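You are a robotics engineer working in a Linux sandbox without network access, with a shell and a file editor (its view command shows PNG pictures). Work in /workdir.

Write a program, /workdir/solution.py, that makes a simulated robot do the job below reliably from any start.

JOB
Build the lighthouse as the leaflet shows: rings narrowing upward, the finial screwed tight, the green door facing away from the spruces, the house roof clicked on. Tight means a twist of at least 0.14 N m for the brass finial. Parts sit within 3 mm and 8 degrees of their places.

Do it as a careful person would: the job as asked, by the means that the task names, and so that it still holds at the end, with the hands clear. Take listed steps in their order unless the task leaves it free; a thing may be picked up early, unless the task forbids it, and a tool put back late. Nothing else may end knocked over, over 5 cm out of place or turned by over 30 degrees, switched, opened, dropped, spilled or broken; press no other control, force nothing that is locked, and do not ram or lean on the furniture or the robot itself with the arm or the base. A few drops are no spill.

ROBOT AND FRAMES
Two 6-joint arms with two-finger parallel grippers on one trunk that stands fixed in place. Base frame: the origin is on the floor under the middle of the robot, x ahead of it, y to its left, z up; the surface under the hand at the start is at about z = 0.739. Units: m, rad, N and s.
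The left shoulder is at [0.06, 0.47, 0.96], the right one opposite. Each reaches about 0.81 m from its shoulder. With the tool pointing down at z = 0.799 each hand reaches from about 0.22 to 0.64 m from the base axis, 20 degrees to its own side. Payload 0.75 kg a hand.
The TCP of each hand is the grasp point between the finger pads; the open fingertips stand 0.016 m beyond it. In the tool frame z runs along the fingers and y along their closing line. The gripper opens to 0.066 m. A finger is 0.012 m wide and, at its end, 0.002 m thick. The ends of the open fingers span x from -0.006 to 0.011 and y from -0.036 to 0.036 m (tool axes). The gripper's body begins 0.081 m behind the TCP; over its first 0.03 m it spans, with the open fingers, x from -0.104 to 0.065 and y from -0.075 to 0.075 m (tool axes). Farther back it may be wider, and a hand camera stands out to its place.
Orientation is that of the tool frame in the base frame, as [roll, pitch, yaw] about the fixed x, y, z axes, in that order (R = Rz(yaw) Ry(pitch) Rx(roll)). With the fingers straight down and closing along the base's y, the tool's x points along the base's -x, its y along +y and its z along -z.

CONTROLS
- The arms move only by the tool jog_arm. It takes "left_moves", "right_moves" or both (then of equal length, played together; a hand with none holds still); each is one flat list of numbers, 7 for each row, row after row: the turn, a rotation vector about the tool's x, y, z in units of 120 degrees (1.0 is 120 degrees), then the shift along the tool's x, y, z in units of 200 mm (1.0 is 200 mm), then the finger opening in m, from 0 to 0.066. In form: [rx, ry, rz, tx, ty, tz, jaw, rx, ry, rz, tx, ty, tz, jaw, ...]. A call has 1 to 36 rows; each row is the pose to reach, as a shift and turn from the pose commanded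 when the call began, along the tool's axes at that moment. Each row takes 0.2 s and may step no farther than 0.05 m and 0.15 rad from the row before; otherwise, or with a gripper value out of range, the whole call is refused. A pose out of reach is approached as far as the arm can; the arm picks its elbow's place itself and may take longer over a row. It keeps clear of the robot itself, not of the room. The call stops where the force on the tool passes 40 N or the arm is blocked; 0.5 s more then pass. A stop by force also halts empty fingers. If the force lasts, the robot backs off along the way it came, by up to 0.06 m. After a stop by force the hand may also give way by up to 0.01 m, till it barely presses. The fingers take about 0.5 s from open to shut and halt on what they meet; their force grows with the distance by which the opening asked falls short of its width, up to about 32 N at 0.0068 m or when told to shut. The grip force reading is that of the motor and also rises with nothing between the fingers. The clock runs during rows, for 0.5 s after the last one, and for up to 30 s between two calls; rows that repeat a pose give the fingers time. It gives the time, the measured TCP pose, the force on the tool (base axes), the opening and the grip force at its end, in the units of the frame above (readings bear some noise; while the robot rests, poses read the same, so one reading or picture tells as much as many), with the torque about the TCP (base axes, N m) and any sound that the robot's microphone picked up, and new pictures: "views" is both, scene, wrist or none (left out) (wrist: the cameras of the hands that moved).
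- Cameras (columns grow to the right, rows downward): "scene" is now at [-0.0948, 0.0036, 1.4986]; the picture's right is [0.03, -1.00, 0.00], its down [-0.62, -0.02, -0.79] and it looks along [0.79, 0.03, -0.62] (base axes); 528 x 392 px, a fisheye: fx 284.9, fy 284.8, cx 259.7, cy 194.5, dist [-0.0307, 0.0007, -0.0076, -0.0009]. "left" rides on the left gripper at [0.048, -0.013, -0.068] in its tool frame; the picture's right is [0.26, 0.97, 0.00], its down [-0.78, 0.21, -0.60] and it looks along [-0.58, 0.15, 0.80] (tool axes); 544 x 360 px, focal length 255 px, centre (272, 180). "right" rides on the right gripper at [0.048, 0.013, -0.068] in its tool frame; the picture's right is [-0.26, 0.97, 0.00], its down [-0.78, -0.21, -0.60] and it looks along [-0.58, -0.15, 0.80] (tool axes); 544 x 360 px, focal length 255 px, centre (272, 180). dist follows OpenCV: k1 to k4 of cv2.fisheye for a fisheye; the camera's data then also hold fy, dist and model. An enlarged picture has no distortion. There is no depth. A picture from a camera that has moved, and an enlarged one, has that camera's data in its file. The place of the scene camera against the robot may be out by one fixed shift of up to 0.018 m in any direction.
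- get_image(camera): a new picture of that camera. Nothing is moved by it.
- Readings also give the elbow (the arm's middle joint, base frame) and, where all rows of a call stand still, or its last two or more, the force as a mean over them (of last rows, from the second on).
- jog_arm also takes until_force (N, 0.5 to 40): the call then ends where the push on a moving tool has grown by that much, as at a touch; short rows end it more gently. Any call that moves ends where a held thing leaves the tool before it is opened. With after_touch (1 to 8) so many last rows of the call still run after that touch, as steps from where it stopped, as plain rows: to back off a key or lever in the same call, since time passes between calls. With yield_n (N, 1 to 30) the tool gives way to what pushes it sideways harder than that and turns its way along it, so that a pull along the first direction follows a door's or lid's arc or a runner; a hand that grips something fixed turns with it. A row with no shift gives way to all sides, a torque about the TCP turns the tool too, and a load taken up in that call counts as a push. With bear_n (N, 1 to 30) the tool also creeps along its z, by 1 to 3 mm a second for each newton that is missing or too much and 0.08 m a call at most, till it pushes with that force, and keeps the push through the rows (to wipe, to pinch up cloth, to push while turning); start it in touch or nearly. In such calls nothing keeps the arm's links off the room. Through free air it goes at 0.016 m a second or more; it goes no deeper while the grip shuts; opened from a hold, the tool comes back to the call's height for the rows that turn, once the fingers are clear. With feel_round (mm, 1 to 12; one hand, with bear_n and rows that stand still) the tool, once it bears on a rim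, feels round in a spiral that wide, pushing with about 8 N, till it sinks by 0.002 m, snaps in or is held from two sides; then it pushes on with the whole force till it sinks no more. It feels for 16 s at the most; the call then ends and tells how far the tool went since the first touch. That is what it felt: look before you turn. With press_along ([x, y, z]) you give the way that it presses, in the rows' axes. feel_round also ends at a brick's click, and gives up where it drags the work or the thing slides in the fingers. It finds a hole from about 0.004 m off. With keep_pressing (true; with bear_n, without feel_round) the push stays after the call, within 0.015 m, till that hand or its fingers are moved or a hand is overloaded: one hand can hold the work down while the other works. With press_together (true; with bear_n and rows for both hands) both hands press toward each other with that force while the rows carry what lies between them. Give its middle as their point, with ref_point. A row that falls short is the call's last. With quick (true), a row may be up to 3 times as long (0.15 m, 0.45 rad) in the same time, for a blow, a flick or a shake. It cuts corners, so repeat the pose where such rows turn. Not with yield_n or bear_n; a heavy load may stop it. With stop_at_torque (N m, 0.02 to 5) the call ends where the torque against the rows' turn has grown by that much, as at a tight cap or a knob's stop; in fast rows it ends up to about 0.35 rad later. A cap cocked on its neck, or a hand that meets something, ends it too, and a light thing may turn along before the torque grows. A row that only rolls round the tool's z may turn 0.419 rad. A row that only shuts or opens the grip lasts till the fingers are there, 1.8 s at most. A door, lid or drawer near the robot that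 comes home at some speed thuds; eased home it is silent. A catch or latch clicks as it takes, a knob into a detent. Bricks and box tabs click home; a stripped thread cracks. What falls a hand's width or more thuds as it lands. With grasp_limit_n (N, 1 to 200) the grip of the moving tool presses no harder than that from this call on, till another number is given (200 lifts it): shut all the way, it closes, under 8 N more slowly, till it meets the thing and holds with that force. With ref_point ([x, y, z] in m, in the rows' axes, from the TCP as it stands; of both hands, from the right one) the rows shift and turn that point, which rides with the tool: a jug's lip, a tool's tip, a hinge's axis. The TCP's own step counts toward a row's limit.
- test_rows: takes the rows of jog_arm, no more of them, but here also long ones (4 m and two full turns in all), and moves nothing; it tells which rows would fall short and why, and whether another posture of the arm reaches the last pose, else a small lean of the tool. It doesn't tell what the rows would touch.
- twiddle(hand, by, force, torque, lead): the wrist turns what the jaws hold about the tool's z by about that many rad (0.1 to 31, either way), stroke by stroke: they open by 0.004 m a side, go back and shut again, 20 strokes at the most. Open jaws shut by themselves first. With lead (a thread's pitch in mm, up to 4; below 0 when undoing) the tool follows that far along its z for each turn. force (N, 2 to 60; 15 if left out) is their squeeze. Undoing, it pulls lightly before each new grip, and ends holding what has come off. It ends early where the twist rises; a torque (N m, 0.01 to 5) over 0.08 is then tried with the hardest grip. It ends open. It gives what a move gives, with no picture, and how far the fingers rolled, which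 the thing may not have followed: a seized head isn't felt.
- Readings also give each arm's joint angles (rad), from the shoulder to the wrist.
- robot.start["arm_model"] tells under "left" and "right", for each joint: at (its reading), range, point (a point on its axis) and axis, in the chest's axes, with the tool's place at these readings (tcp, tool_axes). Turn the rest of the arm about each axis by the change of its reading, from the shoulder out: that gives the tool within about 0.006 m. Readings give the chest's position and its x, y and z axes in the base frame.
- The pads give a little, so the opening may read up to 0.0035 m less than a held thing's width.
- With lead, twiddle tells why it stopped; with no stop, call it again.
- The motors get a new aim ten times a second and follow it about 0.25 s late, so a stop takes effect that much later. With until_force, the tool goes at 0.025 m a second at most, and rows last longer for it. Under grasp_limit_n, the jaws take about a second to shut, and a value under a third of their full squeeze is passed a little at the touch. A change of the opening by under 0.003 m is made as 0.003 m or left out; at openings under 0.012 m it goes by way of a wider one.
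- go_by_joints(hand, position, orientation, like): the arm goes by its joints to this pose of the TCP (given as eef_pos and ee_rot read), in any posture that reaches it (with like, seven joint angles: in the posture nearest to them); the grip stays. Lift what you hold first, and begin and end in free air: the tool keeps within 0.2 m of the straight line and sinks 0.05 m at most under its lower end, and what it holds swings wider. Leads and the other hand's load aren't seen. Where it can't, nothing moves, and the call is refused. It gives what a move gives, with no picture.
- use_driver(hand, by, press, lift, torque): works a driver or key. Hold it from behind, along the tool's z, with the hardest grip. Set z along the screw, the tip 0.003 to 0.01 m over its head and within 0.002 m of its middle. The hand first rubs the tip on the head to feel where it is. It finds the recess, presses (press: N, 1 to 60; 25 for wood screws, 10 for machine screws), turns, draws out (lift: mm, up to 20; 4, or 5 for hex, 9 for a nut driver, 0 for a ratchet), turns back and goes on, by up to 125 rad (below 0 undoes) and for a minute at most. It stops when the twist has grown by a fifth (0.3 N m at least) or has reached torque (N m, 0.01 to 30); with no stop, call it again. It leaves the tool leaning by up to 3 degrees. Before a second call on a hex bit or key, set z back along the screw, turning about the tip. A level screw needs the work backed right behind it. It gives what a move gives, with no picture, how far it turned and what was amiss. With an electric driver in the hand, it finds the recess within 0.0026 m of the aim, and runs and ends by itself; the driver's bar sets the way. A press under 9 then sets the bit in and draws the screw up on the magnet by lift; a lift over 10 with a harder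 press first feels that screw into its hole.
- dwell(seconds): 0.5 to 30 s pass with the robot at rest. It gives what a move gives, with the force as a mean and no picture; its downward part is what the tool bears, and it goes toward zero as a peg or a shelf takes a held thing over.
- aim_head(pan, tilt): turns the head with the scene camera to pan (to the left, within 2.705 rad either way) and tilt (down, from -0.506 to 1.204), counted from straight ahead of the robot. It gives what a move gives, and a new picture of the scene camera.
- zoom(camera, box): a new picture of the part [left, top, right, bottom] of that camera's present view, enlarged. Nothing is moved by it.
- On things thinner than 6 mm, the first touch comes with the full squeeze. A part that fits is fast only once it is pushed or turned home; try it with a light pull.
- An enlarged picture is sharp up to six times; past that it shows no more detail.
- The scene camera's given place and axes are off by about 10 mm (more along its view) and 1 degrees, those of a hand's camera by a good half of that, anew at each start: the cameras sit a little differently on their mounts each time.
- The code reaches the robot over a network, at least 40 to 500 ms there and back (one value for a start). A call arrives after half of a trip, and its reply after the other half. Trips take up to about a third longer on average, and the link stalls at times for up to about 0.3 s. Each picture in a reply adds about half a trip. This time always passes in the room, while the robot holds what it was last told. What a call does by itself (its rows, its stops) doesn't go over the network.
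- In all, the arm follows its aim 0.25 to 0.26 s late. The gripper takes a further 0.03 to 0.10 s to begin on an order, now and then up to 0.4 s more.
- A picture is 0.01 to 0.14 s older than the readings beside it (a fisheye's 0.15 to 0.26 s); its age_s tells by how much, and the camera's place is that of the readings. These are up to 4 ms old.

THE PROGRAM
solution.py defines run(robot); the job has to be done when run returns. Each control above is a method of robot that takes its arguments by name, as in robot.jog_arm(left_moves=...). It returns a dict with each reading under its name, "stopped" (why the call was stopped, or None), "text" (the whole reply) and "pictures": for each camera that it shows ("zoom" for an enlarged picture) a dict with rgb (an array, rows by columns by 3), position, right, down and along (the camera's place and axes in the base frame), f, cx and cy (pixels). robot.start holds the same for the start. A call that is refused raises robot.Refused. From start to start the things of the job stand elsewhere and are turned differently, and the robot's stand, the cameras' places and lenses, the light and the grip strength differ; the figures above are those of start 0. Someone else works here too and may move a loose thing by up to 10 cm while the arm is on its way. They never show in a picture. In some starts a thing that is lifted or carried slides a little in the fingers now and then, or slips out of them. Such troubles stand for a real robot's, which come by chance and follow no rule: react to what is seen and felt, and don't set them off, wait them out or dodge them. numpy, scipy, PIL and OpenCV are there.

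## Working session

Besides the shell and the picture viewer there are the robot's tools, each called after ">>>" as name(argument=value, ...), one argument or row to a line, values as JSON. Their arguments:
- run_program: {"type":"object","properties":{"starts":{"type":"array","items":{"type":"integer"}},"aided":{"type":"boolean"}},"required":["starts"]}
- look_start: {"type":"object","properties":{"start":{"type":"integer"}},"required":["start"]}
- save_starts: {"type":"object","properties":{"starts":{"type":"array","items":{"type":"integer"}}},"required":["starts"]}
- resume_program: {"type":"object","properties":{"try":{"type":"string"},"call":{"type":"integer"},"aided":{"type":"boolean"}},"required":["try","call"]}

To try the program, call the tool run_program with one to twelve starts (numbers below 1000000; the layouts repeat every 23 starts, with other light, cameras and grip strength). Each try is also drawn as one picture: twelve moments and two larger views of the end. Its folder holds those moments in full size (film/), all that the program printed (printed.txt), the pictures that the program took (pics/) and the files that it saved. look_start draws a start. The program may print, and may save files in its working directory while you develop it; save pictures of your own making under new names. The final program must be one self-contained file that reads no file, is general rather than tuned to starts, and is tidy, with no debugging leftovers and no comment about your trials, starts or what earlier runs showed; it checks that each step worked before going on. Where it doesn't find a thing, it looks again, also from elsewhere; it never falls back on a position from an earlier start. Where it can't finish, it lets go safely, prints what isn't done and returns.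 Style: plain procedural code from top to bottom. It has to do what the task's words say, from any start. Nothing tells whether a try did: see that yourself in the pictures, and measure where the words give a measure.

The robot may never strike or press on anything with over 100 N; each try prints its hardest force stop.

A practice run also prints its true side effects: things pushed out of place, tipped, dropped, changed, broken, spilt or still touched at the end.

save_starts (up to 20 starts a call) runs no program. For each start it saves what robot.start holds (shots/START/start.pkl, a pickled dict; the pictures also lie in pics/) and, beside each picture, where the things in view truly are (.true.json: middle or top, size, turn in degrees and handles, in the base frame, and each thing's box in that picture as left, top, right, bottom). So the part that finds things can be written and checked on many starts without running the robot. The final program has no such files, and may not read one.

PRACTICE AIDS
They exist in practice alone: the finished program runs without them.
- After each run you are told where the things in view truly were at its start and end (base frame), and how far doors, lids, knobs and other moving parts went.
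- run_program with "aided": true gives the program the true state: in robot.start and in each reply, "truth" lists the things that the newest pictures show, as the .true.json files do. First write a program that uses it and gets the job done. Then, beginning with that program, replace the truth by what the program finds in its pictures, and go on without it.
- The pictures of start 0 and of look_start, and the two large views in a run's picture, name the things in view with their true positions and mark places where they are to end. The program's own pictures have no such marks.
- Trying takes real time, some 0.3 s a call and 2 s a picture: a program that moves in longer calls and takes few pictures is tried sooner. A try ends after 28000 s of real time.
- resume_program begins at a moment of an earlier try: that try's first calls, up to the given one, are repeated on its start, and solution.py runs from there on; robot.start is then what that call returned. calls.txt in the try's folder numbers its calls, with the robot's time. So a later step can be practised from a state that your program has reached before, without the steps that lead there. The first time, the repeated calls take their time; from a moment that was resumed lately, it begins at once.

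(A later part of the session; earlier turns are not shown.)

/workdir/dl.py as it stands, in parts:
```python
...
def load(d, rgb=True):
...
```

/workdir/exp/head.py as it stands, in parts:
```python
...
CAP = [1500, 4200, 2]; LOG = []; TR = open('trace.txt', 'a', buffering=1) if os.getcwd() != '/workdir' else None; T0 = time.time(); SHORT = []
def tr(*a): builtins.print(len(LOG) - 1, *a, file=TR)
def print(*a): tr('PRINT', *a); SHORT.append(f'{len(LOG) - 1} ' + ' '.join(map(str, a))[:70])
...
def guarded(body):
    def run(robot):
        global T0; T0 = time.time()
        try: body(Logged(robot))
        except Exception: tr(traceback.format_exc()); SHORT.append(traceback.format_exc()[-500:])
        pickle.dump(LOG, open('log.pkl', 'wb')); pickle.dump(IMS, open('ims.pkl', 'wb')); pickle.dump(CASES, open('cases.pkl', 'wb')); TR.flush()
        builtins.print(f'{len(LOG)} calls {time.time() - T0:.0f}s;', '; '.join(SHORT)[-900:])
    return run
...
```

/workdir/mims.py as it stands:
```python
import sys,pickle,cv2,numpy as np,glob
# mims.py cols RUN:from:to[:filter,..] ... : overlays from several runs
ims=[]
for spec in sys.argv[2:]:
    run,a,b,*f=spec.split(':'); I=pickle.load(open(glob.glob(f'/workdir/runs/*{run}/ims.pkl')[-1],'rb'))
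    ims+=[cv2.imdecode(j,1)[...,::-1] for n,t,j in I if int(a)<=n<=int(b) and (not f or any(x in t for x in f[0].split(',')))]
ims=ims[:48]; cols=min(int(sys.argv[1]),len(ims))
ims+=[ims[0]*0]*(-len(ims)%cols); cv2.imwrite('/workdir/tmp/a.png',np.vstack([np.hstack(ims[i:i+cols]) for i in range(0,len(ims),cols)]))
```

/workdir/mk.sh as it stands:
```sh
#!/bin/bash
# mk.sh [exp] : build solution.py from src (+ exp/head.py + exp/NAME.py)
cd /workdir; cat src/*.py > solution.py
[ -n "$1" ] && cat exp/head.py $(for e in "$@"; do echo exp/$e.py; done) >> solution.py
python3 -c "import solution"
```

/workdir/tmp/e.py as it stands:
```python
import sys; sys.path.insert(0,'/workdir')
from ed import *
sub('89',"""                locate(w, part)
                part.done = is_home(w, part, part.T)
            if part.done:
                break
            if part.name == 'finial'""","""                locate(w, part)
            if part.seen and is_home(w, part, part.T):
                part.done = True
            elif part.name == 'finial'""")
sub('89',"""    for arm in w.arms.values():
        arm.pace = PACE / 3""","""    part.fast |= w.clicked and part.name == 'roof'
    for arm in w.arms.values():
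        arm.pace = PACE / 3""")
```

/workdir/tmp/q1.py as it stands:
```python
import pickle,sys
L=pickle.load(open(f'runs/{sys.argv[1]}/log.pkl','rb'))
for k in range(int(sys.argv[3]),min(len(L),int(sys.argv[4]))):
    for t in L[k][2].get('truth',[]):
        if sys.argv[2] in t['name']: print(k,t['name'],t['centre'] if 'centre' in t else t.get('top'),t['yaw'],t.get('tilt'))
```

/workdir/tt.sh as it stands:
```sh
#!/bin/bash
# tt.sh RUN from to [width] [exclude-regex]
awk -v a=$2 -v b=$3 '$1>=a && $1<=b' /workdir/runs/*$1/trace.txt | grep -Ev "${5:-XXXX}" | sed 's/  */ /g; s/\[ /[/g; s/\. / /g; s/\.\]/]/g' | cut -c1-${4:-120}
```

```bash
cd /workdir && ./tt.sh 024_start1 0 100 150 | sed 's/rot \[[^]]*\]//'; python3 - <<'E'
import pickle
L=pickle.load(open('/workdir/runs/024_start1/log.pkl','rb')); print([(round(l[3]),len(l[1].get('left_moves',[]))//7) for l in L])
E
```

```text
0 stroke left lean 23 angle 150 [-0.97, 0.81, 0.69, 0.39, 1.61, -1.47]
5 straddle [1.3 1.6 -0.8] in tool [7.5 0 20.1]
6 grip 0.0 (20,) gap 20.0 off [-1.5 -0 -1.2] F [2.9 -3.9 0.3]
7 swing 70 [-1.2 -1.4 1 ]  F [5.3 -6.3 1.6] M [0.15, 0.05, -0.01] roll -0.039 gap 19.5 grip 18.8
9 grip 0.036 () gap 35.5 off [-0.1 0 0 ] F [1.7 -1.8 0.6]
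10 swing -70 [0.3 -0.1 2.9]  F [-5.7 7.3 -2.1] M [-0.07, -0.02, -0.06] roll -0.027 gap 35.5 grip 0.0
13 straddle [1 1.1 -0.6] in tool [7 -0.7 20.4]
14 grip 0.0 (20,) gap 20.0 off [-0.9 -0.2 -0.8] F [-2.7 4.2 -0.2]
15 swing 150 [-0.9 -0.9 0.5]  F [-8.2 4.5 0.4] M [-0.02, -0.04, 0.21] roll 0.176 gap 19.5 grip 18.2
17 grip 0.036 () gap 35.5 off [1.2 -0.2 3.4] F [4.8 -4.1 1.6]
18 swing -149 [1 0.1 -0.1]  F [-4.8 7.6 -1.9] M [-0.1, -0.05, -0.04] roll 0.007 gap 35.5 grip 0.0
22 straddle [1 1.4 -0.7] in tool [6.4 0.5 21.2]
23 grip 0.0 () gap 19.2 off [-0.2 -0.7 -1.7] F [0.4 -0 -0.3]
24 swing 9 [-0.8 -0.6 0.3]  F [4 -5.4 2.5] M [0.19, 0.12, 0.26] roll 0.155 gap 19.0 grip 31.9
25 swing 9 [-0.4 -0.6 0.5]  F [3.7 -6.7 1.3] M [0.13, 0.13, 0.31] roll 0.227 gap 19.0 grip 32.3
26 swing 9 [-0.2 -0.4 0.5]  F [4.3 -6.9 1.7] M [0.11, 0.03, 0.28] roll 0.216 gap 19.5 grip 31.9
27 swing 9 [-1.7 -0.6 0.9]  F [4 -5.2 0.6] M [0.12, 0.05, 0.23] roll 0.168 gap 20.0 grip 32.4
28 swing 9 [-1 -0.6 1.1]  F [3.9 -5.6 1.4] M [0.1, 0.07, 0.15] roll 0.109 gap 19.8 grip 32.0
29 swing 9 [-0.9 -0.6 1.3]  F [3.8 -5.8 1.4] M [0.23, 0.06, 0.06] roll -0.016 gap 19.2 grip 32.3
30 swing 9 [-0.8 -0.6 1.4]  F [3.7 -4.7 1.6] M [0.17, 0.07, 0.19] roll 0.136 gap 19.0 grip 32.1
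32 grip 0.036 () gap 36.0 off [0.2 -0.5 0 ] F [-0.7 1.1 -1 ]
33 swing -62 [-0.1 -0.3 -0.4]  F [-4.9 7.9 -2 ] M [-0.12, -0.04, -0.07] roll -0.017 gap 36.0 grip 0.2
38 straddle [1.1 1.3 -0.6] in tool [5.1 -0.9 17 ]
[(0, 0), (2, 4), (1, 0), (1, 5), (1, 3), (1, 2), (10, 2), (57, 15), (10, 2), (4, 2), (2, 13), (0, 0), (1, 3), (1, 3), (9, 2), (82, 26), (13, 2), (4, 2), (3, 23), (0, 0), (1, 2), (1, 2), (1, 2), (7, 2), (16, 3), (20, 3), (21, 3), (21, 3), (20, 3), (19, 3), (18, 3), (18, 2), (5, 2), (2, 12), (1, 0), (1, 2), (1, 2), (1, 2), (1, 3)]
```

```bash
cd /workdir && cat > exp/fin5.py <<'E'
def body(robot):
    L = pickle.load(open('/workdir/runs/021_start1/log.pkl', 'rb'))
    for k in range(1108, 1168):
        r = getattr(robot, L[k][0])(**L[k][1]); o = L[k][2]
        if 'left_eef_pos' in r: tr(k, *[f"{np.round(np.array(x['left_eef_pos']) * 1e3, 1)} {round(x['left_joint angles'][-1] * 57.3)} {x['left_torque'][2]} {x['left_finger_gap']} |" for x in (r, o)])
CAP[:2] = 420, 1000
run = guarded(body)
E
./mk.sh fin5
```

```text
(no output)
```

>>> resume_program(
  try="021_start1",
  call=1107,
  aided=true,
)

```text
start 1: the program ran to its end; ended at 2331 s after 60 calls; force stops 0; side effects: none; picture: runs/025_start1/film.png
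truly, at the start (base frame, m): granite ledge middle [0.47, -0.033, 0.844], turned -170.0 degrees; tower plinth middle [0.463, 0.292, 0.759], turned 22.0 degrees; large red ring middle [0.561, 0.297, 0.763], turned 175.0 degrees; large white ring middle [0.4, 0.394, 0.763], turned 41.0 degrees; medium red ring middle [0.613, 0.159, 0.755], turned 167.0 degrees; medium white ring middle [0.379, 0.287, 0.756], turned -101.0 degrees; small red ring middle [0.567, 0.428, 0.755], turned 16.0 degrees; small white ring middle [0.501, 0.182, 0.763], turned -150.0 degrees; railed gallery middle [0.51, 0.372, 0.763], turned -87.0 degrees; amber lens middle [0.368, -0.304, 0.747], turned 19.0 degrees; lantern window middle [0.376, -0.356, 0.749], turned -31.0 degrees; lantern dome middle [0.632, 0.264, 0.763], turned -148.0 degrees; keeper house middle [0.556, -0.192, 0.77], turned -79.0 degrees; brick chimney middle [0.399, -0.404, 0.752], turned -21.0 degrees; oil shed middle [0.678, -0.26, 0.754], turned -21.0 degrees; toy spruce middle [0.63, -0.159, 0.771], turned -32.0 degrees
truly, at the end (base frame, m): granite ledge middle [0.391, 0.057, 0.844], turned -135.0 degrees; tower plinth middle [0.464, 0.09, 0.763], turned 46.0 degrees; large red ring middle [0.465, 0.09, 0.778], turned 52.0 degrees; large white ring middle [0.464, 0.09, 0.798], turned -81.0 degrees; medium red ring middle [0.464, 0.09, 0.818], turned 154.0 degrees; medium white ring middle [0.465, 0.09, 0.838], turned -17.0 degrees; small red ring middle [0.465, 0.09, 0.858], turned -164.0 degrees; railed gallery middle [0.464, 0.091, 0.897], turned -158.0 degrees; lantern dome middle [0.464, 0.09, 0.933], turned -157.0 degrees; keeper house middle [0.365, 0.068, 0.769], turned -135.0 degrees; oil shed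 middle [0.307, 0.024, 0.77], turned 45.0 degrees; toy spruce middle [0.424, 0.01, 0.781], turned 39.0 degrees; toy spruce middle [0.341, -0.025, 0.781], turned -56.0 degrees; toy spruce middle [0.39, -0.021, 0.781], turned -29.0 degrees; fog bell middle [0.314, 0.159, 0.745], turned -95.0 degrees; brass finial middle [0.465, 0.09, 0.954], turned 3.0 degrees
61 calls 842s;
```

```bash
cd /workdir && ./tt.sh 025_start1 0 100 150 | awk 'NR<6 || NR>22'
```

```text
1 1108 [437.1 47.5 955.7] 85 0.0 0.02 | [437 47.3 955.6] 85 -0.01 0.02 |
2 1109 [441.6 49.7 965.4] -79 0.22 0.0195 | [436.6 47.7 955.6] 83 -0.11 0.02 |
3 1110 [441.6 50.6 967.4] -78 0.09 0.0195 | [435.5 47.2 956.9] 83 0.02 0.02 |
4 1111 [441.9 50.2 969.7] -78 0.02 0.0355 | [436.1 47.6 957.3] 83 0.03 0.036 |
5 1112 [442.3 50.6 955.5] -78 0.05 0.0355 | [437.5 46.2 969 ] 85 -0.01 0.036 |
18 1125 [443.8 67.8 965.6] -96 0.13 0.0187 | [437.9 49.6 959.5] 43 0.07 0.0198 |
19 ~ jog_arm left hand out of reach, approached as far as the arm can: row 5 (row 5: the arm is stretched; short by 0.004 m and 0.035 rad)
19 1126 [443.2 70.6 965.3] -99 0.12 0.0185 | [438 49.6 960 ] 37 0.05 0.0198 |
20 ~ jog_arm left hand out of reach, approached as far as the arm can: row 5 (row 5: the arm is stretched; short by 0.003 m and 0.017 rad)
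20 1127 [444.6 75.6 962.7] -103 0.12 0.0185 | [438 49.8 960.5] 31 0.07 0.0198 |
21 1128 [442.4 78.7 963.2] -105 0.14 0.0185 | [438.2 49.3 960.8] 24 0.07 0.0198 |
22 1129 [441.6 80.3 962.9] -108 0.07 0.0185 | [438.4 49.2 960.7] 24 0.02 0.0198 |
23 1130 [427.1 69.7 960.5] -109 0.09 0.0355 | [438.6 49.3 960.7] 24 -0.01 0.0357 |
24 1131 [421.2 62.7 944.3] -63 -0.32 0.0362 | [438.5 48.7 961.7] 85 -0.06 0.0357 |
26 1133 [421.7 62.3 943.6] -62 -0.23 0.0362 | [436.1 48.3 960.4] 85 0.04 0.0357 |
27 1134 [421.9 62.3 943.4] -62 -0.27 0.036 | [436.5 50 958 ] 85 0.0 0.0357 |
28 1135 [423.1 61.9 942.7] -62 -0.29 0.0365 | [438 49.2 955.3] 85 -0.01 0.0357 |
29 1136 [423 64.1 945.5] -62 -0.07 0.0 | [438.2 49.1 955.2] 85 0.0 0.02 |
30 ~ jog_arm left hand out of reach, approached as far as the arm can: row 12 (row 12: the arm is stretched; short by 0.003 m and 0.14 rad)
30 1137 [426.7 68.4 967.8] -108 0.07 0.0 | [439.6 47.2 964.4] -80 0.19 0.0195 |
31 1138 [423.6 68.5 958.1] -109 -0.04 0.0 | [439.7 47.2 964.4] -80 -0.07 0.0195 |
32 1139 [421.5 67.7 959.6] -110 0.01 0.036 | [440.1 47.4 964.4] -80 0.02 0.0365 |
33 1140 [435.8 79.4 962.9] 49 -0.39 0.0362 | [438.9 49.9 955 ] 85 -0.05 0.0365 |
35 1142 [418.8 72.3 967.8] 49 -0.07 0.036 | [435.3 48.3 962.9] 85 -0.02 0.0365 |
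36 1143 [424.3 72.2 957.2] 50 0.07 0.036 | [438 51.4 953.8] 85 0.01 0.0365 |
37 1144 [422.6 71.4 956.9] 50 0.02 0.036 | [438.2 50.7 953.2] 85 0.05 0.0365 |
38 1145 [418.5 69.5 964.3] 49 -0.04 0.036 | [438.3 47.3 962.5] 85 -0.03 0.0365 |
39 1146 [418.6 69.6 964.5] 49 0.01 0.0003 | [437.8 48.1 962.8] 85 -0.1 0.02 |
40 1147 [426.4 72.3 969 ] -108 0.04 0.0003 | [436.1 49.1 962.9] 71 -0.1 0.0192 |
41 ~ jog_arm left hand out of reach, approached as far as the arm can: row 1 (row 1: the arm is stretched; short by 0.017 m and 0.035 rad)
41 1148 [426.4 72.4 969 ] -108 0.05 0.0003 | [436 49 963] 71 -0.05 0.0192 |
42 1149 [426.4 72.4 968.6] -108 0.06 0.0362 | [437.1 49.7 964.6] 71 0.02 0.0362 |
43 1150 [422.9 72.1 941.2] -101 -0.03 0.0362 | [436.4 47.8 973.3] 85 -0.06 0.0362 |
45 1152 [422.5 69.3 938.4] -101 0.09 0.0367 | [437.9 48.2 965.4] 85 -0.01 0.0362 |
46 1153 [420.7 66.7 933.6] -102 0.22 0.037 | [437.4 49.2 959.8] 85 0.06 0.0362 |
47 1154 [420.3 66 931.3] -103 0.23 0.037 | [436.7 48.8 954.9] 85 -0.03 0.0362 |
48 1155 [420.2 66 934.1] -103 0.26 0.0 | [437.1 48.1 954.4] 85 0.0 0.0198 |
49 1156 [420.2 69 942.1] -103 0.1 0.0 | [436.8 48.2 954.6] 81 0.13 0.0198 |
50 1157 [424.5 69.2 963.7] -107 0.06 0.0 | [436.3 48.4 954.1] 77 0.11 0.0195 |
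51 1158 [427 70.3 962.9] -110 -0.02 0.0 | [435.9 48.6 954.2] 73 0.11 0.0195 |
52 1159 [426 70.9 962.3] -113 0.05 0.0 | [435.9 48.9 954.6] 68 0.11 0.0195 |
53 ~ jog_arm left hand out of reach, approached as far as the arm can: row 3 (row 3: the arm is stretched; short by 0.003 m and 0.035 rad)
53 1160 [425.2 72 963.3] -113 0.08 0.0 | [436 49.3 954.7] 64 0.1 0.0192 |
54 ~ jog_arm left hand out of reach, approached as far as the arm can: row 5 (row 5: the arm is stretched; short by 0.004 m and 0.017 rad)
54 1161 [421.8 74 962 ] -117 0.01 0.0 | [436.5 49.4 954.9] 59 0.16 0.019 |
55 1162 [420.3 75.7 960.7] -120 0.06 0.0 | [436.8 49.4 955.1] 54 0.18 0.019 |
56 ~ jog_arm left hand out of reach, approached as far as the arm can: row 4 (row 4: the arm is stretched; short by 0.003 m and 0.035 rad)
56 1163 [419 78.3 956.6] -123 0.06 0.0 | [436.8 49.6 955.5] 48 0.09 0.019 |
57 1164 [416.5 79.5 958.3] -127 0.11 0.0 | [436.9 49.7 955.4] 43 0.13 0.019 |
58 1165 [414.1 81.4 957.5] -130 0.03 0.0 | [437.1 49.7 955.8] 37 0.13 0.019 |
59 ~ jog_arm left hand out of reach, approached as far as the arm can: row 3 (row 3: the arm is stretched; short by 0.003 m and 0.035 rad)
59 1166 [413.8 82.9 957.2] -132 0.04 0.0 | [437.5 49.6 956.4] 31 0.16 0.019 |
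60 1167 [411.3 84.4 955.4] -136 0.05 0.0 | [437.8 49.5 956.8] 25 0.13 0.019 |
```

```bash
cd /workdir && for r in 021_start1 023_start1 024_start1 021_start11 021_start8 019_start0 019_start7; do echo -n "$r: "; python3 tmp/q1.py $r finial 0 1300 | awk '{k=$6 $(NF-1); if (k!=p) printf "%s:%s ", $1, k; p=k}' | tail -c 700; echo; done; python3 - <<'E'
import pickle
L=pickle.load(open('/workdir/runs/021_start1/log.pkl','rb'))
print([t['name'] for t in L[1151][2]['truth']])
E
```

```text
021_start1: 
023_start1: 
024_start1: 
021_start11: 
021_start8: 
019_start0: 
019_start7: 
['granite ledge', 'tower plinth', 'large red ring', 'large white ring', 'medium red ring', 'medium white ring', 'small red ring', 'small white ring', 'railed gallery', 'amber lens', 'lantern window', 'lantern dome', 'keeper house', 'oil shed', 'toy spruce', 'toy spruce']
```

```bash
cd /workdir && python3 - <<'E'
import pickle,collections
for r in ('021_start1','021_start10','025_start1'):
    L=pickle.load(open(f'/workdir/runs/{r}/log.pkl','rb'))
    print(collections.Counter((l[0],l[1].get('camera'),len(l[2].get('truth',[]))) for l in L))
    print([(k,l[0]) for k,l in enumerate(L) if any('finial' in t['name'] for t in l[2].get('truth',[])) and l[0]!='jog_arm'][-20:])
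E
sed -n '/^def scene_picture/,/^def top_view/p' src/50_survey.py
```

```text
Counter({('jog_arm', None, 16): 926, ('zoom', 'scene', 16): 110, ('get_image', 'left', 16): 76, ('get_image', 'right', 16): 76, ('go_by_joints', None, 16): 27, ('dwell', None, 16): 3, ('start', None, 16): 1, ('aim_head', None, 16): 1})
[]
Counter({('jog_arm', None, 16): 1232, ('zoom', 'scene', 16): 311, ('get_image', 'left', 16): 134, ('get_image', 'right', 16): 120, ('go_by_joints', None, 16): 53, ('dwell', None, 16): 41, ('start', None, 16): 1, ('aim_head', None, 16): 1})
[]
Counter({('jog_arm', None, 16): 56, ('get_image', 'left', 16): 4, ('start', None, 16): 1})
[(44, 'get_image')]
def scene_picture(w, point=None, half=25):
    """What the head sees round a point, or of the whole table."""
    picture = survey(w) if point is None else zoom(w, *pixels(dict(f=1, centre=0), apply(inv(w.head), point)), half)
    return dict(prepare(picture, w.gain), camera=w.head)


def fit_flat(pic, mesh, T, growth=1e-5, others=()):
    """The support that a thing on the table finds near T, and its pose there."""
    sight = dict(pic=pic, mesh=mesh, others=others, place=lambda x: inv(pic['camera']) @ scaled(level_nudge(T, x), 1 + x[3]))
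    x = fit([sight], [0.01, 0.01, 0.05, growth], (16, 10, 6, 4))[0]
    return SimpleNamespace(score=sight['support'], T=pic['camera'] @ sight['place'](x))


def best_of(fits):
    return max(fits, key=lambda found: found.score)


def fit_mat(pic, T):
    return best_of(fit_flat(pic, PAD, T @ pose(about(2, yaw)), 0.004) for yaw in (0, np.pi / 2))


def rides(w, part):
    """Whether a part is on the ledge."""
    return part.T is not None and outside(LEDGE_RIM, apply(inv(w.ledge) @ part.T, [part.middle]))[0] < 0


def place_ledge(w, T):
    """Notes that the ledge, with the parts on it, is now at T; tells how far it has moved."""
    moved = norm(apply(T - w.ledge, LEDGE['V']), axis=1).max()
    for part in w.parts:
        if rides(w, part):
            part.T, part.seen = T @ inv(w.ledge) @ part.T, part.seen if moved < 2 * MM else []
    w.ledge = T
    w.furniture = furniture(w)
    return moved


def watch_ledge(w):
    """Brings the place of the ledge up to date; tells how far it has moved."""
    def tried(T):
        return fit_flat(pic, LEDGE, T, others=[(part.mesh, inv(w.head) @ T @ inv(w.ledge) @ part.T) for part in riders])

    riders = [part for part in w.parts if rides(w, part)]
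    pic = scene_picture(w, w.ledge[:3, 3], 55)
    found = tried(w.ledge)
    if found.score < 0.55:
        pic = scene_picture(w)
        guesses = sorted((slide(pic, LEDGE, inv(w.head) @ w.ledge @ pose(about(2, yaw)), 0.15, cells=45)
                          for yaw in np.arange(0, 360, 3) * DEG), key=lambda guess: -guess[0])
        found = best_of([found, *(tried(on_ray(w.head @ T, w.head, w.ledge[2, 3])) for _, T in guesses[:8])])
    return place_ledge(w, found.T)


def find_furniture(w, picture):
    """Finds ledge, mats and leaflet as well as the scene camera alone can; returns its picture in true colours."""
    pic = prepare(picture)
    w.head = pic['camera'] = pic['given']
    rough = find_ledge(pic, w.table)
    w.gain = stone_gain(pic, inv(w.head) @ rough)
    pic = dict(prepare(picture, w.gain), camera=w.head)
    w.ledge = fit_flat(pic, LEDGE, rough, 0.04).T
    w.mats = [fit_mat(pic, T).T for T in find_mats(pic, w.ledge)]
    w.leaflet = find_leaflet(pic, w.ledge)
    w.tabletop = find_tabletop(pic, w.leaflet)
    w.furniture = furniture(w)
    return pic
```

```bash
cd /workdir && cat cp.py | head -20; cat > tmp/k1.py <<'E'
import pickle,cv2,numpy as np,glob
import hp
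def pics(run,a,b):
    L=pickle.load(open(f'runs/{run}/log.pkl','rb')); fs=sorted(glob.glob(f'runs/{run}/pics/*_left.png'),key=lambda f:int(f.split('/')[-1].split('_')[0]))
    ks=[k for k,l in enumerate(L) if l[0]=='get_image' and l[1]['camera']=='left']
    return [(k,f) for k,f in zip(ks[::-1],fs[::-1]) if a<=k<=b][::-1]
out=[]
for k,f in pics('021_start1',1090,1300)+pics('024_start1',0,99):
    im=cv2.imread(f); h=cv2.cvtColor(im,cv2.COLOR_BGR2HSV); m=(h[...,0]>18)&(h[...,0]<30)&(h[...,1]>170); m[:70]=0; m[:,:230]=0; m[:,330:]=0; m[200:]=0
    y,x=np.nonzero(m); cx,cy=int(x.mean()),int(y.mean())
    c=cv2.resize(im[cy-42:cy+18,cx-32:cx+32],None,fx=5,fy=5,interpolation=cv2.INTER_CUBIC); c=np.uint8(255*(c/255)**.6); cv2.putText(c,str(k),(3,14),0,.5,(0,255,255)); out.append(c)
while len(out)%5: out.append(0*out[0])
cv2.imwrite('tmp/a.png',np.vstack([np.hstack(out[i:i+5]) for i in range(0,len(out),5)]))
E
PYTHONPATH=. python3 tmp/k1.py
```

```text
import sys,glob,os,cv2,numpy as np,pickle
# cp.py RUN cols width call|a:b[h] ... : raw pictures of these calls (h: hand cameras only) -> tmp/a.png
def files(run):
    d=glob.glob(f'/workdir/runs/*{run}')[-1]; L=pickle.load(open(d+'/log.pkl','rb')); out={}; n=0
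    fs={int(os.path.basename(f).split('_')[0]):f for f in glob.glob(d+'/pics/*.png')}; fs=[fs[k] for k in sorted(fs)]
    calls=[i for i,l in enumerate(L) if l[2]['pictures']]; out=dict(list(zip(calls[::-1],fs[::-1]))[::-1])
    return out,L
if __name__=='__main__':
    F,L=files(sys.argv[1]); cols,W=int(sys.argv[2]),int(sys.argv[3]); sel=[]
    for a in sys.argv[4:]:
        if ':' in a: lo,hi=map(int,a.rstrip('h').split(':')); sel+=[i for i in F if lo<=i<=hi and not (a[-1]=='h' and 'zoom' in F[i])]
        else: sel.append(int(a))
    H=W*360//544; ims=[]
    for i in sel:
        im=cv2.imread(F[i]); k=min(W/im.shape[1],H/im.shape[0]); im=cv2.resize(im,(int(im.shape[1]*k),int(im.shape[0]*k)),interpolation=cv2.INTER_AREA); c=np.zeros((H,W,3),np.uint8); c[:im.shape[0],:im.shape[1]]=im[:H,:W]
        cv2.putText(c,f'{i} '+os.path.basename(F[i])[:-4],(3,14),0,.45,(0,255,255),1); ims.append(c)
    ims+=[ims[0]*0]*(-len(ims)%cols); cv2.imwrite('/workdir/tmp/a.png',np.vstack([np.hstack(ims[i:i+cols]) for i in range(0,len(ims),cols)]))Traceback (most recent call last):
  File "/workdir/tmp/k1.py", line 1, in <module>
    import pickle,cv2,numpy as np,glob
ModuleNotFoundError: No module named 'cv2'
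```

View /workdir/tmp/a.png

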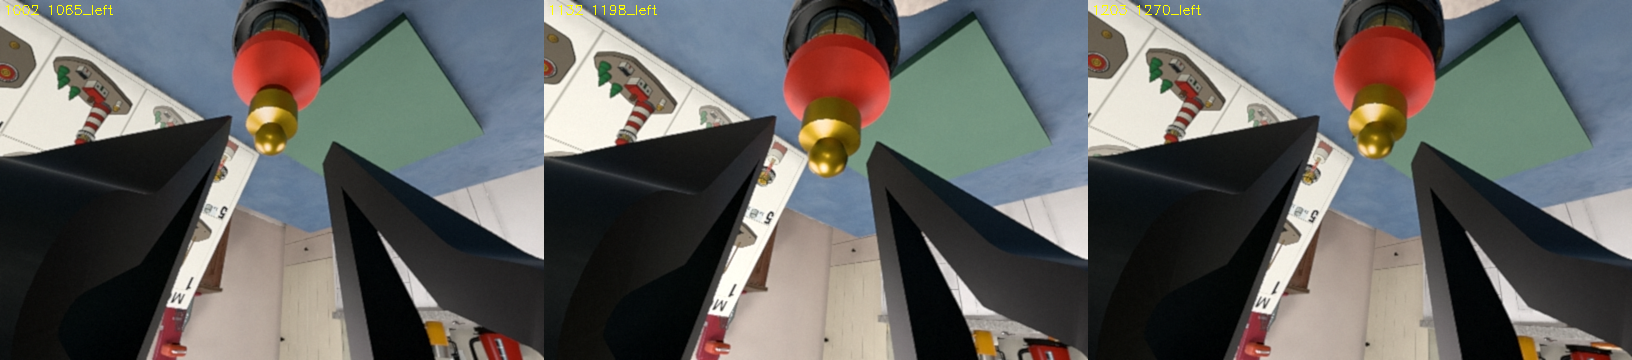

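```bash
cd /workdir && sed -i 's/^import hp//' tmp/k1.py && python3 tmp/k1.py
```

```text
(no output)
```

View /workdir/tmp/a.png

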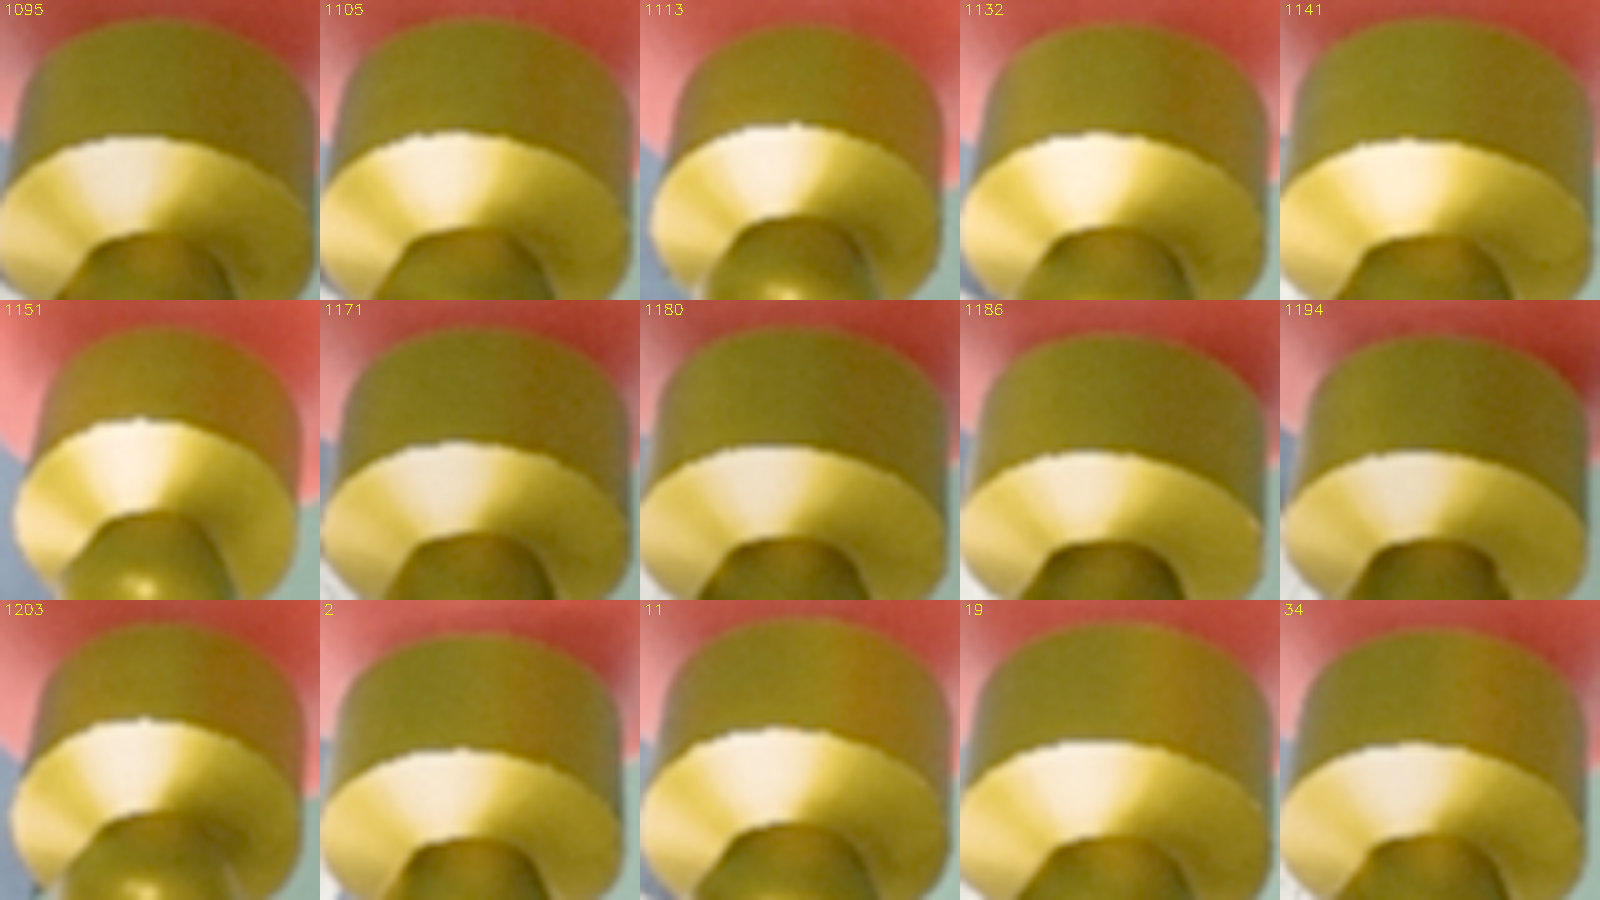

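```bash
cd /workdir
./tt.sh 021_start8 1067 1160 140 "  on |appr|swing|sits" | sed 's/rot \[[^]]*\]//'; ./tt.sh 021_start10 1367 1440 140 "sits" | head -50
```

```text
1067 confirm True [0.8, 0.94]
1067 ===== finial 2838s
1067 plan finial 1.5 g0.3r7>7G0
1069 inspect [0.4 -0.1 2.6] [-2 -2.6 3.1] 0.85 tilt 3
1069 plan finial 1.2 g0.5r4>7G0
1071 inspect [-0.2 -0.4 -2 ] [1.9 2.7 -0.6] 0.75 tilt 0
1071 plan finial 1.4 g0.3r7>7G0
1077 grip 0.0 () gap 18.8 off [0.5 0.8 -0.4] F [1.1 0.8 3 ]
1081 inhand [-0.7 -0.3 1.1] [0.4 -0.7 0 ] 0.75
1081 seat [-1.5 0.6 2.1] [0 -0 0.2] [(20, 0.82), (139, 0.88), (204, 0.67)]
1083 inhand [0.2 0.1 -0.1] [-0.3 1.1 -0 ] 0.81
1083 seat [-0.7 0.6 1.6] [-0 0 0.1] [(2, 0.0), (115, 0.82), (206, 0.63)]
1083 enter q [0.82, 0.54, 1.02, 0.12, 1.51, 1.98] give 0.98
1093 caught False []
1104 caught False []
1111 let go [-0.1 0.1 -1.4]  F [1.9 1.9 8.4] M [-0.07, -0.03, 0.0] roll -0.000 gap 18.7 grip 33.4
1113 grip 0.04847702840612042 () gap 48.7 off [-0.2 0.4 1.5] F [3.6 3.7 1.3]
1114 saved
1114 stroke right lean 0 angle 300 [0.88, 0.6, 1.01, 0.0, 1.53, -2.52]
1118 straddle [-0.9 0.1 5.9] in tool [4.3 0.4 20.4]
1119 grip 0.0 (20,) gap 19.4 off [-0.8 -0 -0.5] F [2.6 2.9 0.3]
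1123 grip 0.036 () gap 36.4 off [-0.1 -0.3 -0.1] F [-0.3 -0.3 -0.7]
1127 straddle [-9.3 0.6 -2.5] in tool [4.2 -0.7 19.9]
1128 grip 0.0 (20,) gap 17.5 off [-0.3 2.2 0.3] F [2.9 1.3 0.3]
1129 ~ jog_arm stopped in row 8 (right hand): the held thing left the tool; the commanded pose is now the measured one
1129 PRINT finial: stopped in row 8 (right hand): the held thing left the tool; the commanded pose is now the measured one
1131 let go [0 0 0]  F [-1.3 -0.7 -0.7] M [0.05, -0.02, -0.05] roll -0.049 gap 0.0 grip 26.0
1133 grip 0.052 () gap 52.4 off [0.1 -0.8 0 ] F [3.2 3.9 0.4]
1139 ledge moved 1.1
1139 saved
1139 stroke right lean 0 angle 300 [0.88, 0.6, 1.01, 0.0, 1.53, -2.52]
1145 straddle [-1.2 0.1 5.5] in tool [3.1 0.1 19.5]
1146 grip 0.0 (20,) gap 19.2 off [0.5 0.1 0.5] F [0.2 -0.4 -0.6]
1150 grip 0.036 () gap 36.1 off [-0.3 -0.7 1 ] F [3.7 4 2.4]
1154 straddle [-6.3 0.5 -0.5] in tool [4.2 0.4 19.6]
1155 grip 0.0 (20,) gap 18.3 off [-0.4 1.8 0.5] F [4.3 2.7 1.2]
1156 ~ jog_arm stopped in row 9 (right hand): the torque grew by the amount asked; the commanded pose is now the measured one
1158 grip 0.036 () gap 36.2 off [-0 -0 -0.1] F [1.7 1.9 -0.5]
1367 confirm True [0.81, 0.91]
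1367 ===== finial 3443s
1367 plan finial 1.5 g0.3r15>15G0
1369 inspect [-0.5 1.7 2.1] [-0 -0 9.4] 0.89 tilt 0
1369 plan finial 1.2 g0.5r-8>-7G0
1371 inspect [0.4 -0.3 -1.9] [-0 0 2.1] 0.89 tilt 0
1371 plan finial 1.5 g0.3r15>15G0
1377 grip 0.0 () gap 18.9 off [-0.9 0.5 0.2] F [0.9 1 4.3]
1378 on 15.0 [73.8 -300.4 -192.2] lag 0.7 F [2.2 2.3 -3.6]
1379 on 25.0 [76.2 -299.3 -168.5] lag -0.7 F [-0.8 0.1 -3.1]
1381 inhand [0.2 -1.3 2.8] [4.3 -28.2 1.2] 0.73
1381 seat [-0.7 1.7 4.2] [-0.2 -0 0.2] [(20, 0.68), (127, 0.89), (190, 0.7)]
1384 inhand [-1.5 -0.6 4 ] [0.8 -5.2 0.2] 0.64
1384 seat [-0.3 1.2 1.1] [-0.3 -0.1 0.1] [(0, 0.0), (38, 0.89), (140, 0.71)]
1384 enter q [1.39, 0.66, 1.0, -0.76, 1.51, -1.61] give 1.11
1387 appr [0.5 0.4 2.7] aim [0 0] rot [0 0 -0] F [0.6 4.7 0.7]
1388 on -2.3 [0 -1.1 -3.8] lag -4.1 F [-0.8 1.9 1.4]
1389 on -2.2 [-0 -0.7 -6.3] lag -4.4 F [-1.6 -5.2 -1.7]
1390 on -2.2 [0.1 -0.9 -7.3] lag -3.0 F [0.2 -3.1 0.1]
1390 let go [0.1 -0.9 -3 ] rot [-0.2 0.3 0.2] F [0.2 -3.1 0.1] M [0.03, 0.01, 0.0] roll -0.021 gap 18.9 grip 32.5
1392 ~ jog_arm heard: thud
1392 grip 0.048891488440085076 () gap 49.1 off [-0.5 -0.1 0.4] F [-0 0.5 0.7]
1393 saved
1393 stroke left lean 0 angle 300 [-1.06, 0.54, 1.12, 0.0, 1.48, -2.63]
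1398 PRINT finial: it is not on the stud
1416 found house None
1416 found finial None
1418 found house None
1418 found finial None
1420 inspect [1 0.3 -3.2] [-0.3 1 0.8] 0.60 tilt 90
1420 inspect [0.1 -0 -3.2] [0.2 -0.1 -2.5] 0.62 tilt 89
1420 inspect [0.4 1 -4 ] [2.2 -0.3 -2.4] 0.62 tilt 89
1420 inspect [0.2 0.5 -3 ] [1.3 -0.3 -2 ] 0.62 tilt 89
1420 found house None
1420 found finial None
1422 inspect [-0.2 0.2 1 ] [3.6 0.6 -0.2] 0.68 tilt 90
1422 inspect [-0.2 0.1 0.8] [3.6 0.6 0.4] 0.68 tilt 90
1422 inspect [0 -0.7 -0.8] [3.6 1.2 0.9] 0.69 tilt 90
1422 inspect [-0.1 -0.6 -0.3] [4.5 0.6 0.1] 0.68 tilt 90
1422 inspect [-0.4 1.2 2.3] [-1.9 -0.2 -0.2] 0.72 tilt 173
1422 inspect [0.9 12.1 11.5] [-76.8 -68.6 63.9] 0.77 tilt 86
1422 found house [686.4 294.7 763.2] tilt 86 0.77
1422 found finial None
1424 found finial None
1426 found finial None
1430 found finial None
1432 found finial None
1435 found finial None
1438 found finial None
```

```bash
cd /workdir && for r in 019_start0 019_start7 021_start11 019_start5; do awk '/===== finial/,/saved/' runs/$r/trace.txt | grep -E "plan|inhand|caught|let go|inspect" | sed 's/  */ /g' | cut -c1-70 | head -14; done; python3 mims.py 7 021_start10:1368:1385 021_start8:1068:1084 021_start1:976:991
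```

```text
810 plan finial 1.9 g0.5r38>-53G0
813 inspect [ 0.4 0.1 -1.2] [ 0. -0. -0.1] 0.87 tilt 90
813 plan finial 2.2 g0.5r38>-53G0
823 inhand [-1. -0.2 0. ] [-1. -1.9 1.3] 0.83
825 inhand [-0.5 0.1 0.7] [ 0.3 -2. -0.3] 0.87
835 caught True []
839 let go [2. 0.3 5.4] rot [ 0.4 -0.9 0. ] F [2.1 5.8 7.9] M [-0.01, 
981 plan finial 2.1 g0.1r2>90G0
983 inspect [ 0.5 0.7 -1.5] [-3.1 -0.1 0.5] 0.89 tilt 90
983 plan finial 2.3 g0.5r-9>83G0
994 inhand [ 1.8 -0.4 -0.4] [0. 5.9 0. ] 0.77
997 inhand [ 0.2 0.1 -0.5] [0.1 0.2 0.4] 0.91
1005 let go [-2.3 2.4 3.7] rot [ 0. 0. -0.] F [-0.2 2.2 4. ] M [-0.07,
949 plan finial 1.4 g0.3r-15>-15G0
951 inspect [-0.2 2.9 -0.6] [-0. 0. -1.6] 0.92 tilt 0
951 plan finial 1.5 g0.3r-15>-15G0
961 inhand [-0.2 -0.6 0.6] [ 0.6 -0.6 -0.2] 0.85
963 inhand [ 0.4 0. -0.1] [-0.1 0.1 0. ] 0.86
974 caught True []
976 let go [ 0.6 0.9 -0.2] rot [ 0.5 -0.3 -0.1] F [2.2 2. 6.2] M [0.12
```

View /workdir/tmp/a.png

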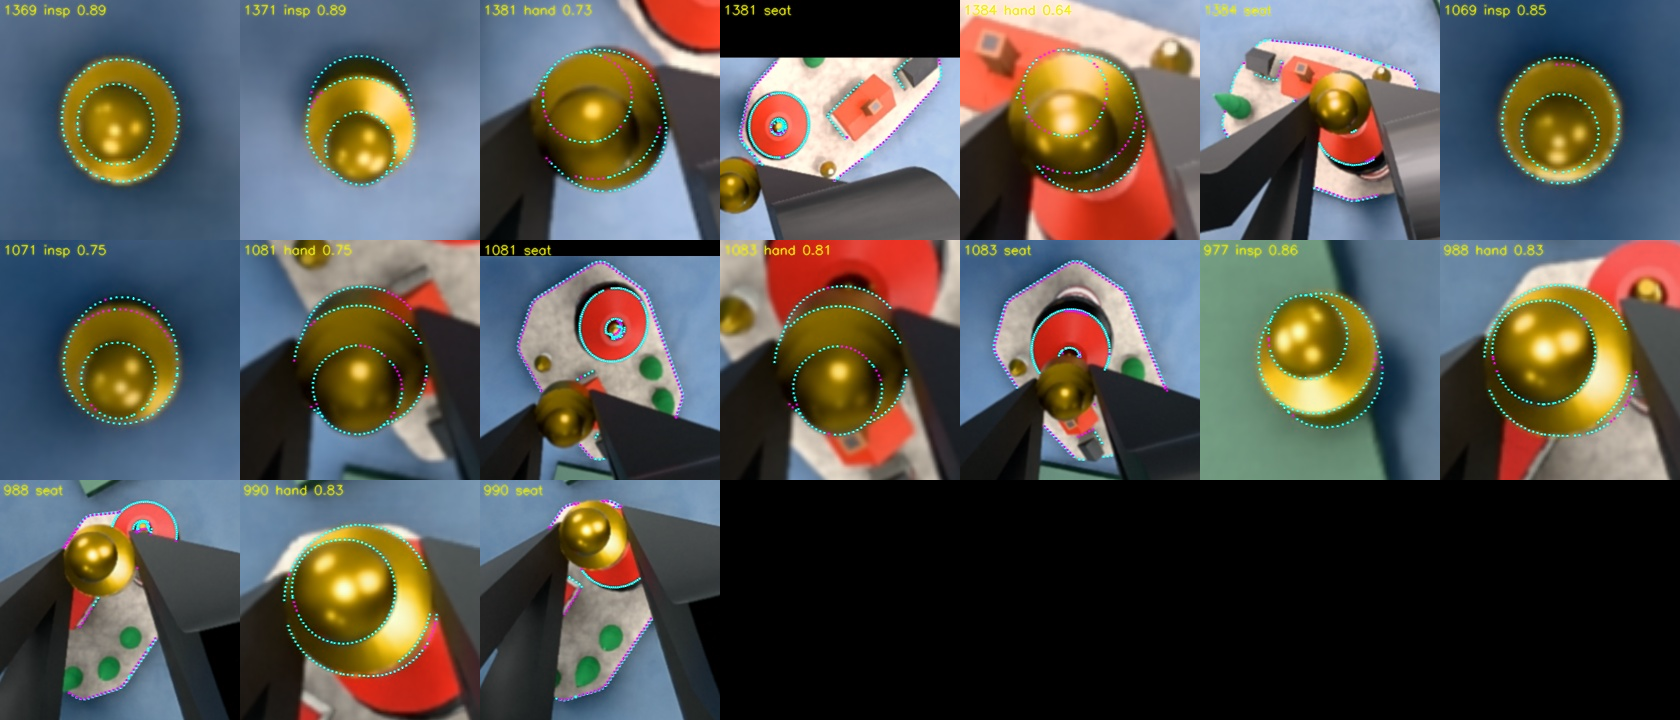

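```bash
cd /workdir && for r in runs/018* runs/019* runs/021*; do awk '/===== finial/,0' $r/trace.txt | grep -B4 caught | sed 's/  */ /g; s/\[ /[/g' | awk -v r=$r '{ if ($2=="caught") print $3, r; else if ($2=="on") printf "%s %s %s | ", $4,$5,$6 }'; done; for r in runs/018* runs/019_start[07] runs/021*; do echo $r; awk '/===== finial/,0' $r/trace.txt | grep -m1 -B4 "let go" | head -4 | sed 's/  */ /g; s/\[ /[/g' | awk '{printf "%s;  ", substr($0,index($0,"["))}'; echo; done
```

```text
[1.1 1.1 -4.4] | [-0.2 0.5 -3.7] | [1.5 2. -1.5] | [1.8 1.6 -3.6] | True runs/018_start1
[-0. 0.7 4.5] | [-3.6 3.6 11.2] | [4.8 -0.1 14. | [0.7 0.4 6.5] | False runs/018_start10
[0.7 0.4 -3.7] | [0.4 0.6 -1.8] | [4.9 -1.4 0.2] | [4.5 -1.2 -0.8] | False runs/018_start10
[0.5 0. -3.7] | [0.2 0.3 -2.3] | [0.9 0.1 -2.2] | [0.6 0.4 -3.7] | True runs/018_start10
[0.1 -0.1 -5.8] | [-1. 0.1 -3.4] | [0.4 -0.6 -1. | [0.2 0.2 -3. | True runs/018_start5
[-1.2 -0.1 0.1] | [-2.6 3.6 1.3] | [2.8 -2.9 0.3] | [1.1 -1.7 0.3] | False runs/018_start7
[-0.9 0.6 -0.3] | [-1.6 1.7 -0.1] | [4.1 -4.4 0.5] | [-0.1 -0. 0.3] | False runs/018_start7
[-0.9 -0.7 0.5] | [-3.3 3. 2.6] | [3.9 -3.6 3. | [-0.4 0.3 3.1] | False runs/018_start7
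[0.3 0.2 0. | [-4.1 3.6 0.2] | [3.8 -4.2 0.3] | [0.5 -0.7 -0. | False runs/018_start7
[1.1 -0.1 0. | [-1.3 3.8 -0.3] | [2.8 -3.9 0.1] | [2.1 -1.1 1.4] | False runs/018_start7
[-1.5 0.3 -0.2] | [-4.8 4.1 2.1] | [2.8 -3.8 2.1] | [-1.7 0.4 0.9] | False runs/018_start7
[0.2 -1. 0.1] | [-3. 2.3 0. | [3.8 -4.3 0.3] | [0.7 -1.5 0.2] | False runs/018_start7
[-0.7 -1.2 0.2] | [-3.1 1.6 0.1] | [2.9 -4.7 0.6] | [-1. -1.2 0.3] | False runs/018_start7
[3.5 1.1 0. | [2.3 4.5 1.3] | [7.2 -1.5 1.3] | [4.7 0.4 0.9] | False runs/018_start7
[-1.7 -1.8 0.3] | [-5.5 1. 0.4] | [0.1 -5.4 0.6] | [-2.3 -1.3 0.9] | False runs/018_start7
[-0.1 1.3 -4.9] | [-0.3 1.4 -4.9] | [-1.4 0.7 -4.8] | [-1.4 0.9 -5.1] | True runs/018_start7
[0.6 0. 1.2] | [-1. -0.3 1. | [2.9 -0.2 1.2] | [2.8 -0.2 1.3] | True runs/019_start0
[0.7 -0.3 -0.1] | [0.6 -0.2 -0.1] | [3.4 -1.8 -0.2] | [0.5 -0.4 -0.1] | True runs/021_start11
[0.3 -0.2 0.2] | [-2.9 4.1 2.7] | [5.2 -2.6 2.7] | [-0.2 0.9 0.7] | False runs/021_start8
[0.4 1.1 -1.5] | [-3.6 3.7 -1.3] | [3.2 -2.2 -1.2] | [-0.9 1.3 -1.3] | False runs/021_start8
runs/018_start1
[-0.2 0.5 -3.7] lag 0.3 F [-2.1 -7. -1.8];  [1.5 2. -1.5] lag 2.4 F [-3.8 -1.7 -1.8];  [1.8 1.6 -3.6] lag 1.4 F [0.3 -0.3 0.2];  [];  
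runs/018_start10
[0.2 0.3 -2.3] lag 0.9 F [-1.8 -6.2 -2.3];  [0.9 0.1 -2.2] lag 1.0 F [-2.3 0.4 -0.4];  [0.6 0.4 -3.7] lag 0.5 F [1.3 3.4 3.8];  [];  
runs/018_start5
[-1. 0.1 -3.4] lag 1.9 F [-0.5 -4.4 -3.7];  [0.4 -0.6 -1. ] lag 4.3 F [-4.1 -3.1 -1.4];  [0.2 0.2 -3. ] lag 3.3 F [1.7 2.5 2.2];  [];  
runs/018_start7
[-0.3 1.4 -4.9] lag -0.5 F [-1.2 -3.5 -1.6];  [-1.4 0.7 -4.8] lag -0.4 F [0.6 6.2 -1.5];  [-1.4 0.9 -5.1] lag 0.3 F [1.6 -1. 2.4];  [];  
runs/019_start0
[2.5 -0.1 0.9] lag 2.3 F [1. 4.4 3.8];  [2.6 -0.1 -1.2] lag 2.8 F [2.6 2. 1.7];  [2.5 0.3 -3.5] lag 3.0 F [3.4 4.9 1.9];  [2.6 0.3 -3.7] lag 5.4 F [2.1 5.8 7.9];  
runs/019_start7
[0.2 0.9 -1. ] lag 2.6 F [-0.9 0.5 3.5];  [-2.8 2.2 -4. ] lag -0.4 F [0.8 2.8 0.9];  [-2.6 2.2 -5.9] lag 0.7 F [2.3 5.7 0.6];  [-2.3 2.4 -6. ] lag 3.7 F [-0.2 2.2 4. ];  
runs/021_start1
[0.82, 0.66, 0.96, 0.4, 0.99, 2.44] give 1.58;  [-0.6 0.4 4.1] aim [0. 0.] rot [-0. -0.1 0.2] F [1.9 2.1 0.6];  [0.5 -0.4 -1.7] lag -1.0 F [0.6 1.8 2.8];  [0.3 -0.2 -4.8] lag -1.0 F [-1.1 -1. 5.9];  
runs/021_start10
[0.5 0.4 2.7] aim [0. 0.] rot [0. 0. -0.] F [0.6 4.7 0.7];  [0. -1.1 -3.8] lag -4.1 F [-0.8 1.9 1.4];  [-0. -0.7 -6.3] lag -4.4 F [-1.6 -5.2 -1.7];  [0.1 -0.9 -7.3] lag -3.0 F [0.2 -3.1 0.1];  
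runs/021_start11
[0.5 -0.4 -0.1] lag -0.0 F [-1.2 -1.5 -1.4];  [];  [1.1 0.4 -2.6] lag -0.2 F [2.1 1.1 -0.5];  [1.3 0.6 -4.8] lag -0.2 F [2.2 2. 6.2];  
runs/021_start8
[0.4 -0.8 1.4] lag 0.8 F [0.4 1.5 1.6];  [0.4 -0.5 -0.6] lag 0.8 F [0.3 0.5 1.6];  [0.3 -0.3 -1.9] lag 1.5 F [1. 0.7 3.9];  [-0.1 -1. -4.8] lag -1.4 F [1.9 1.9 8.4];  
```

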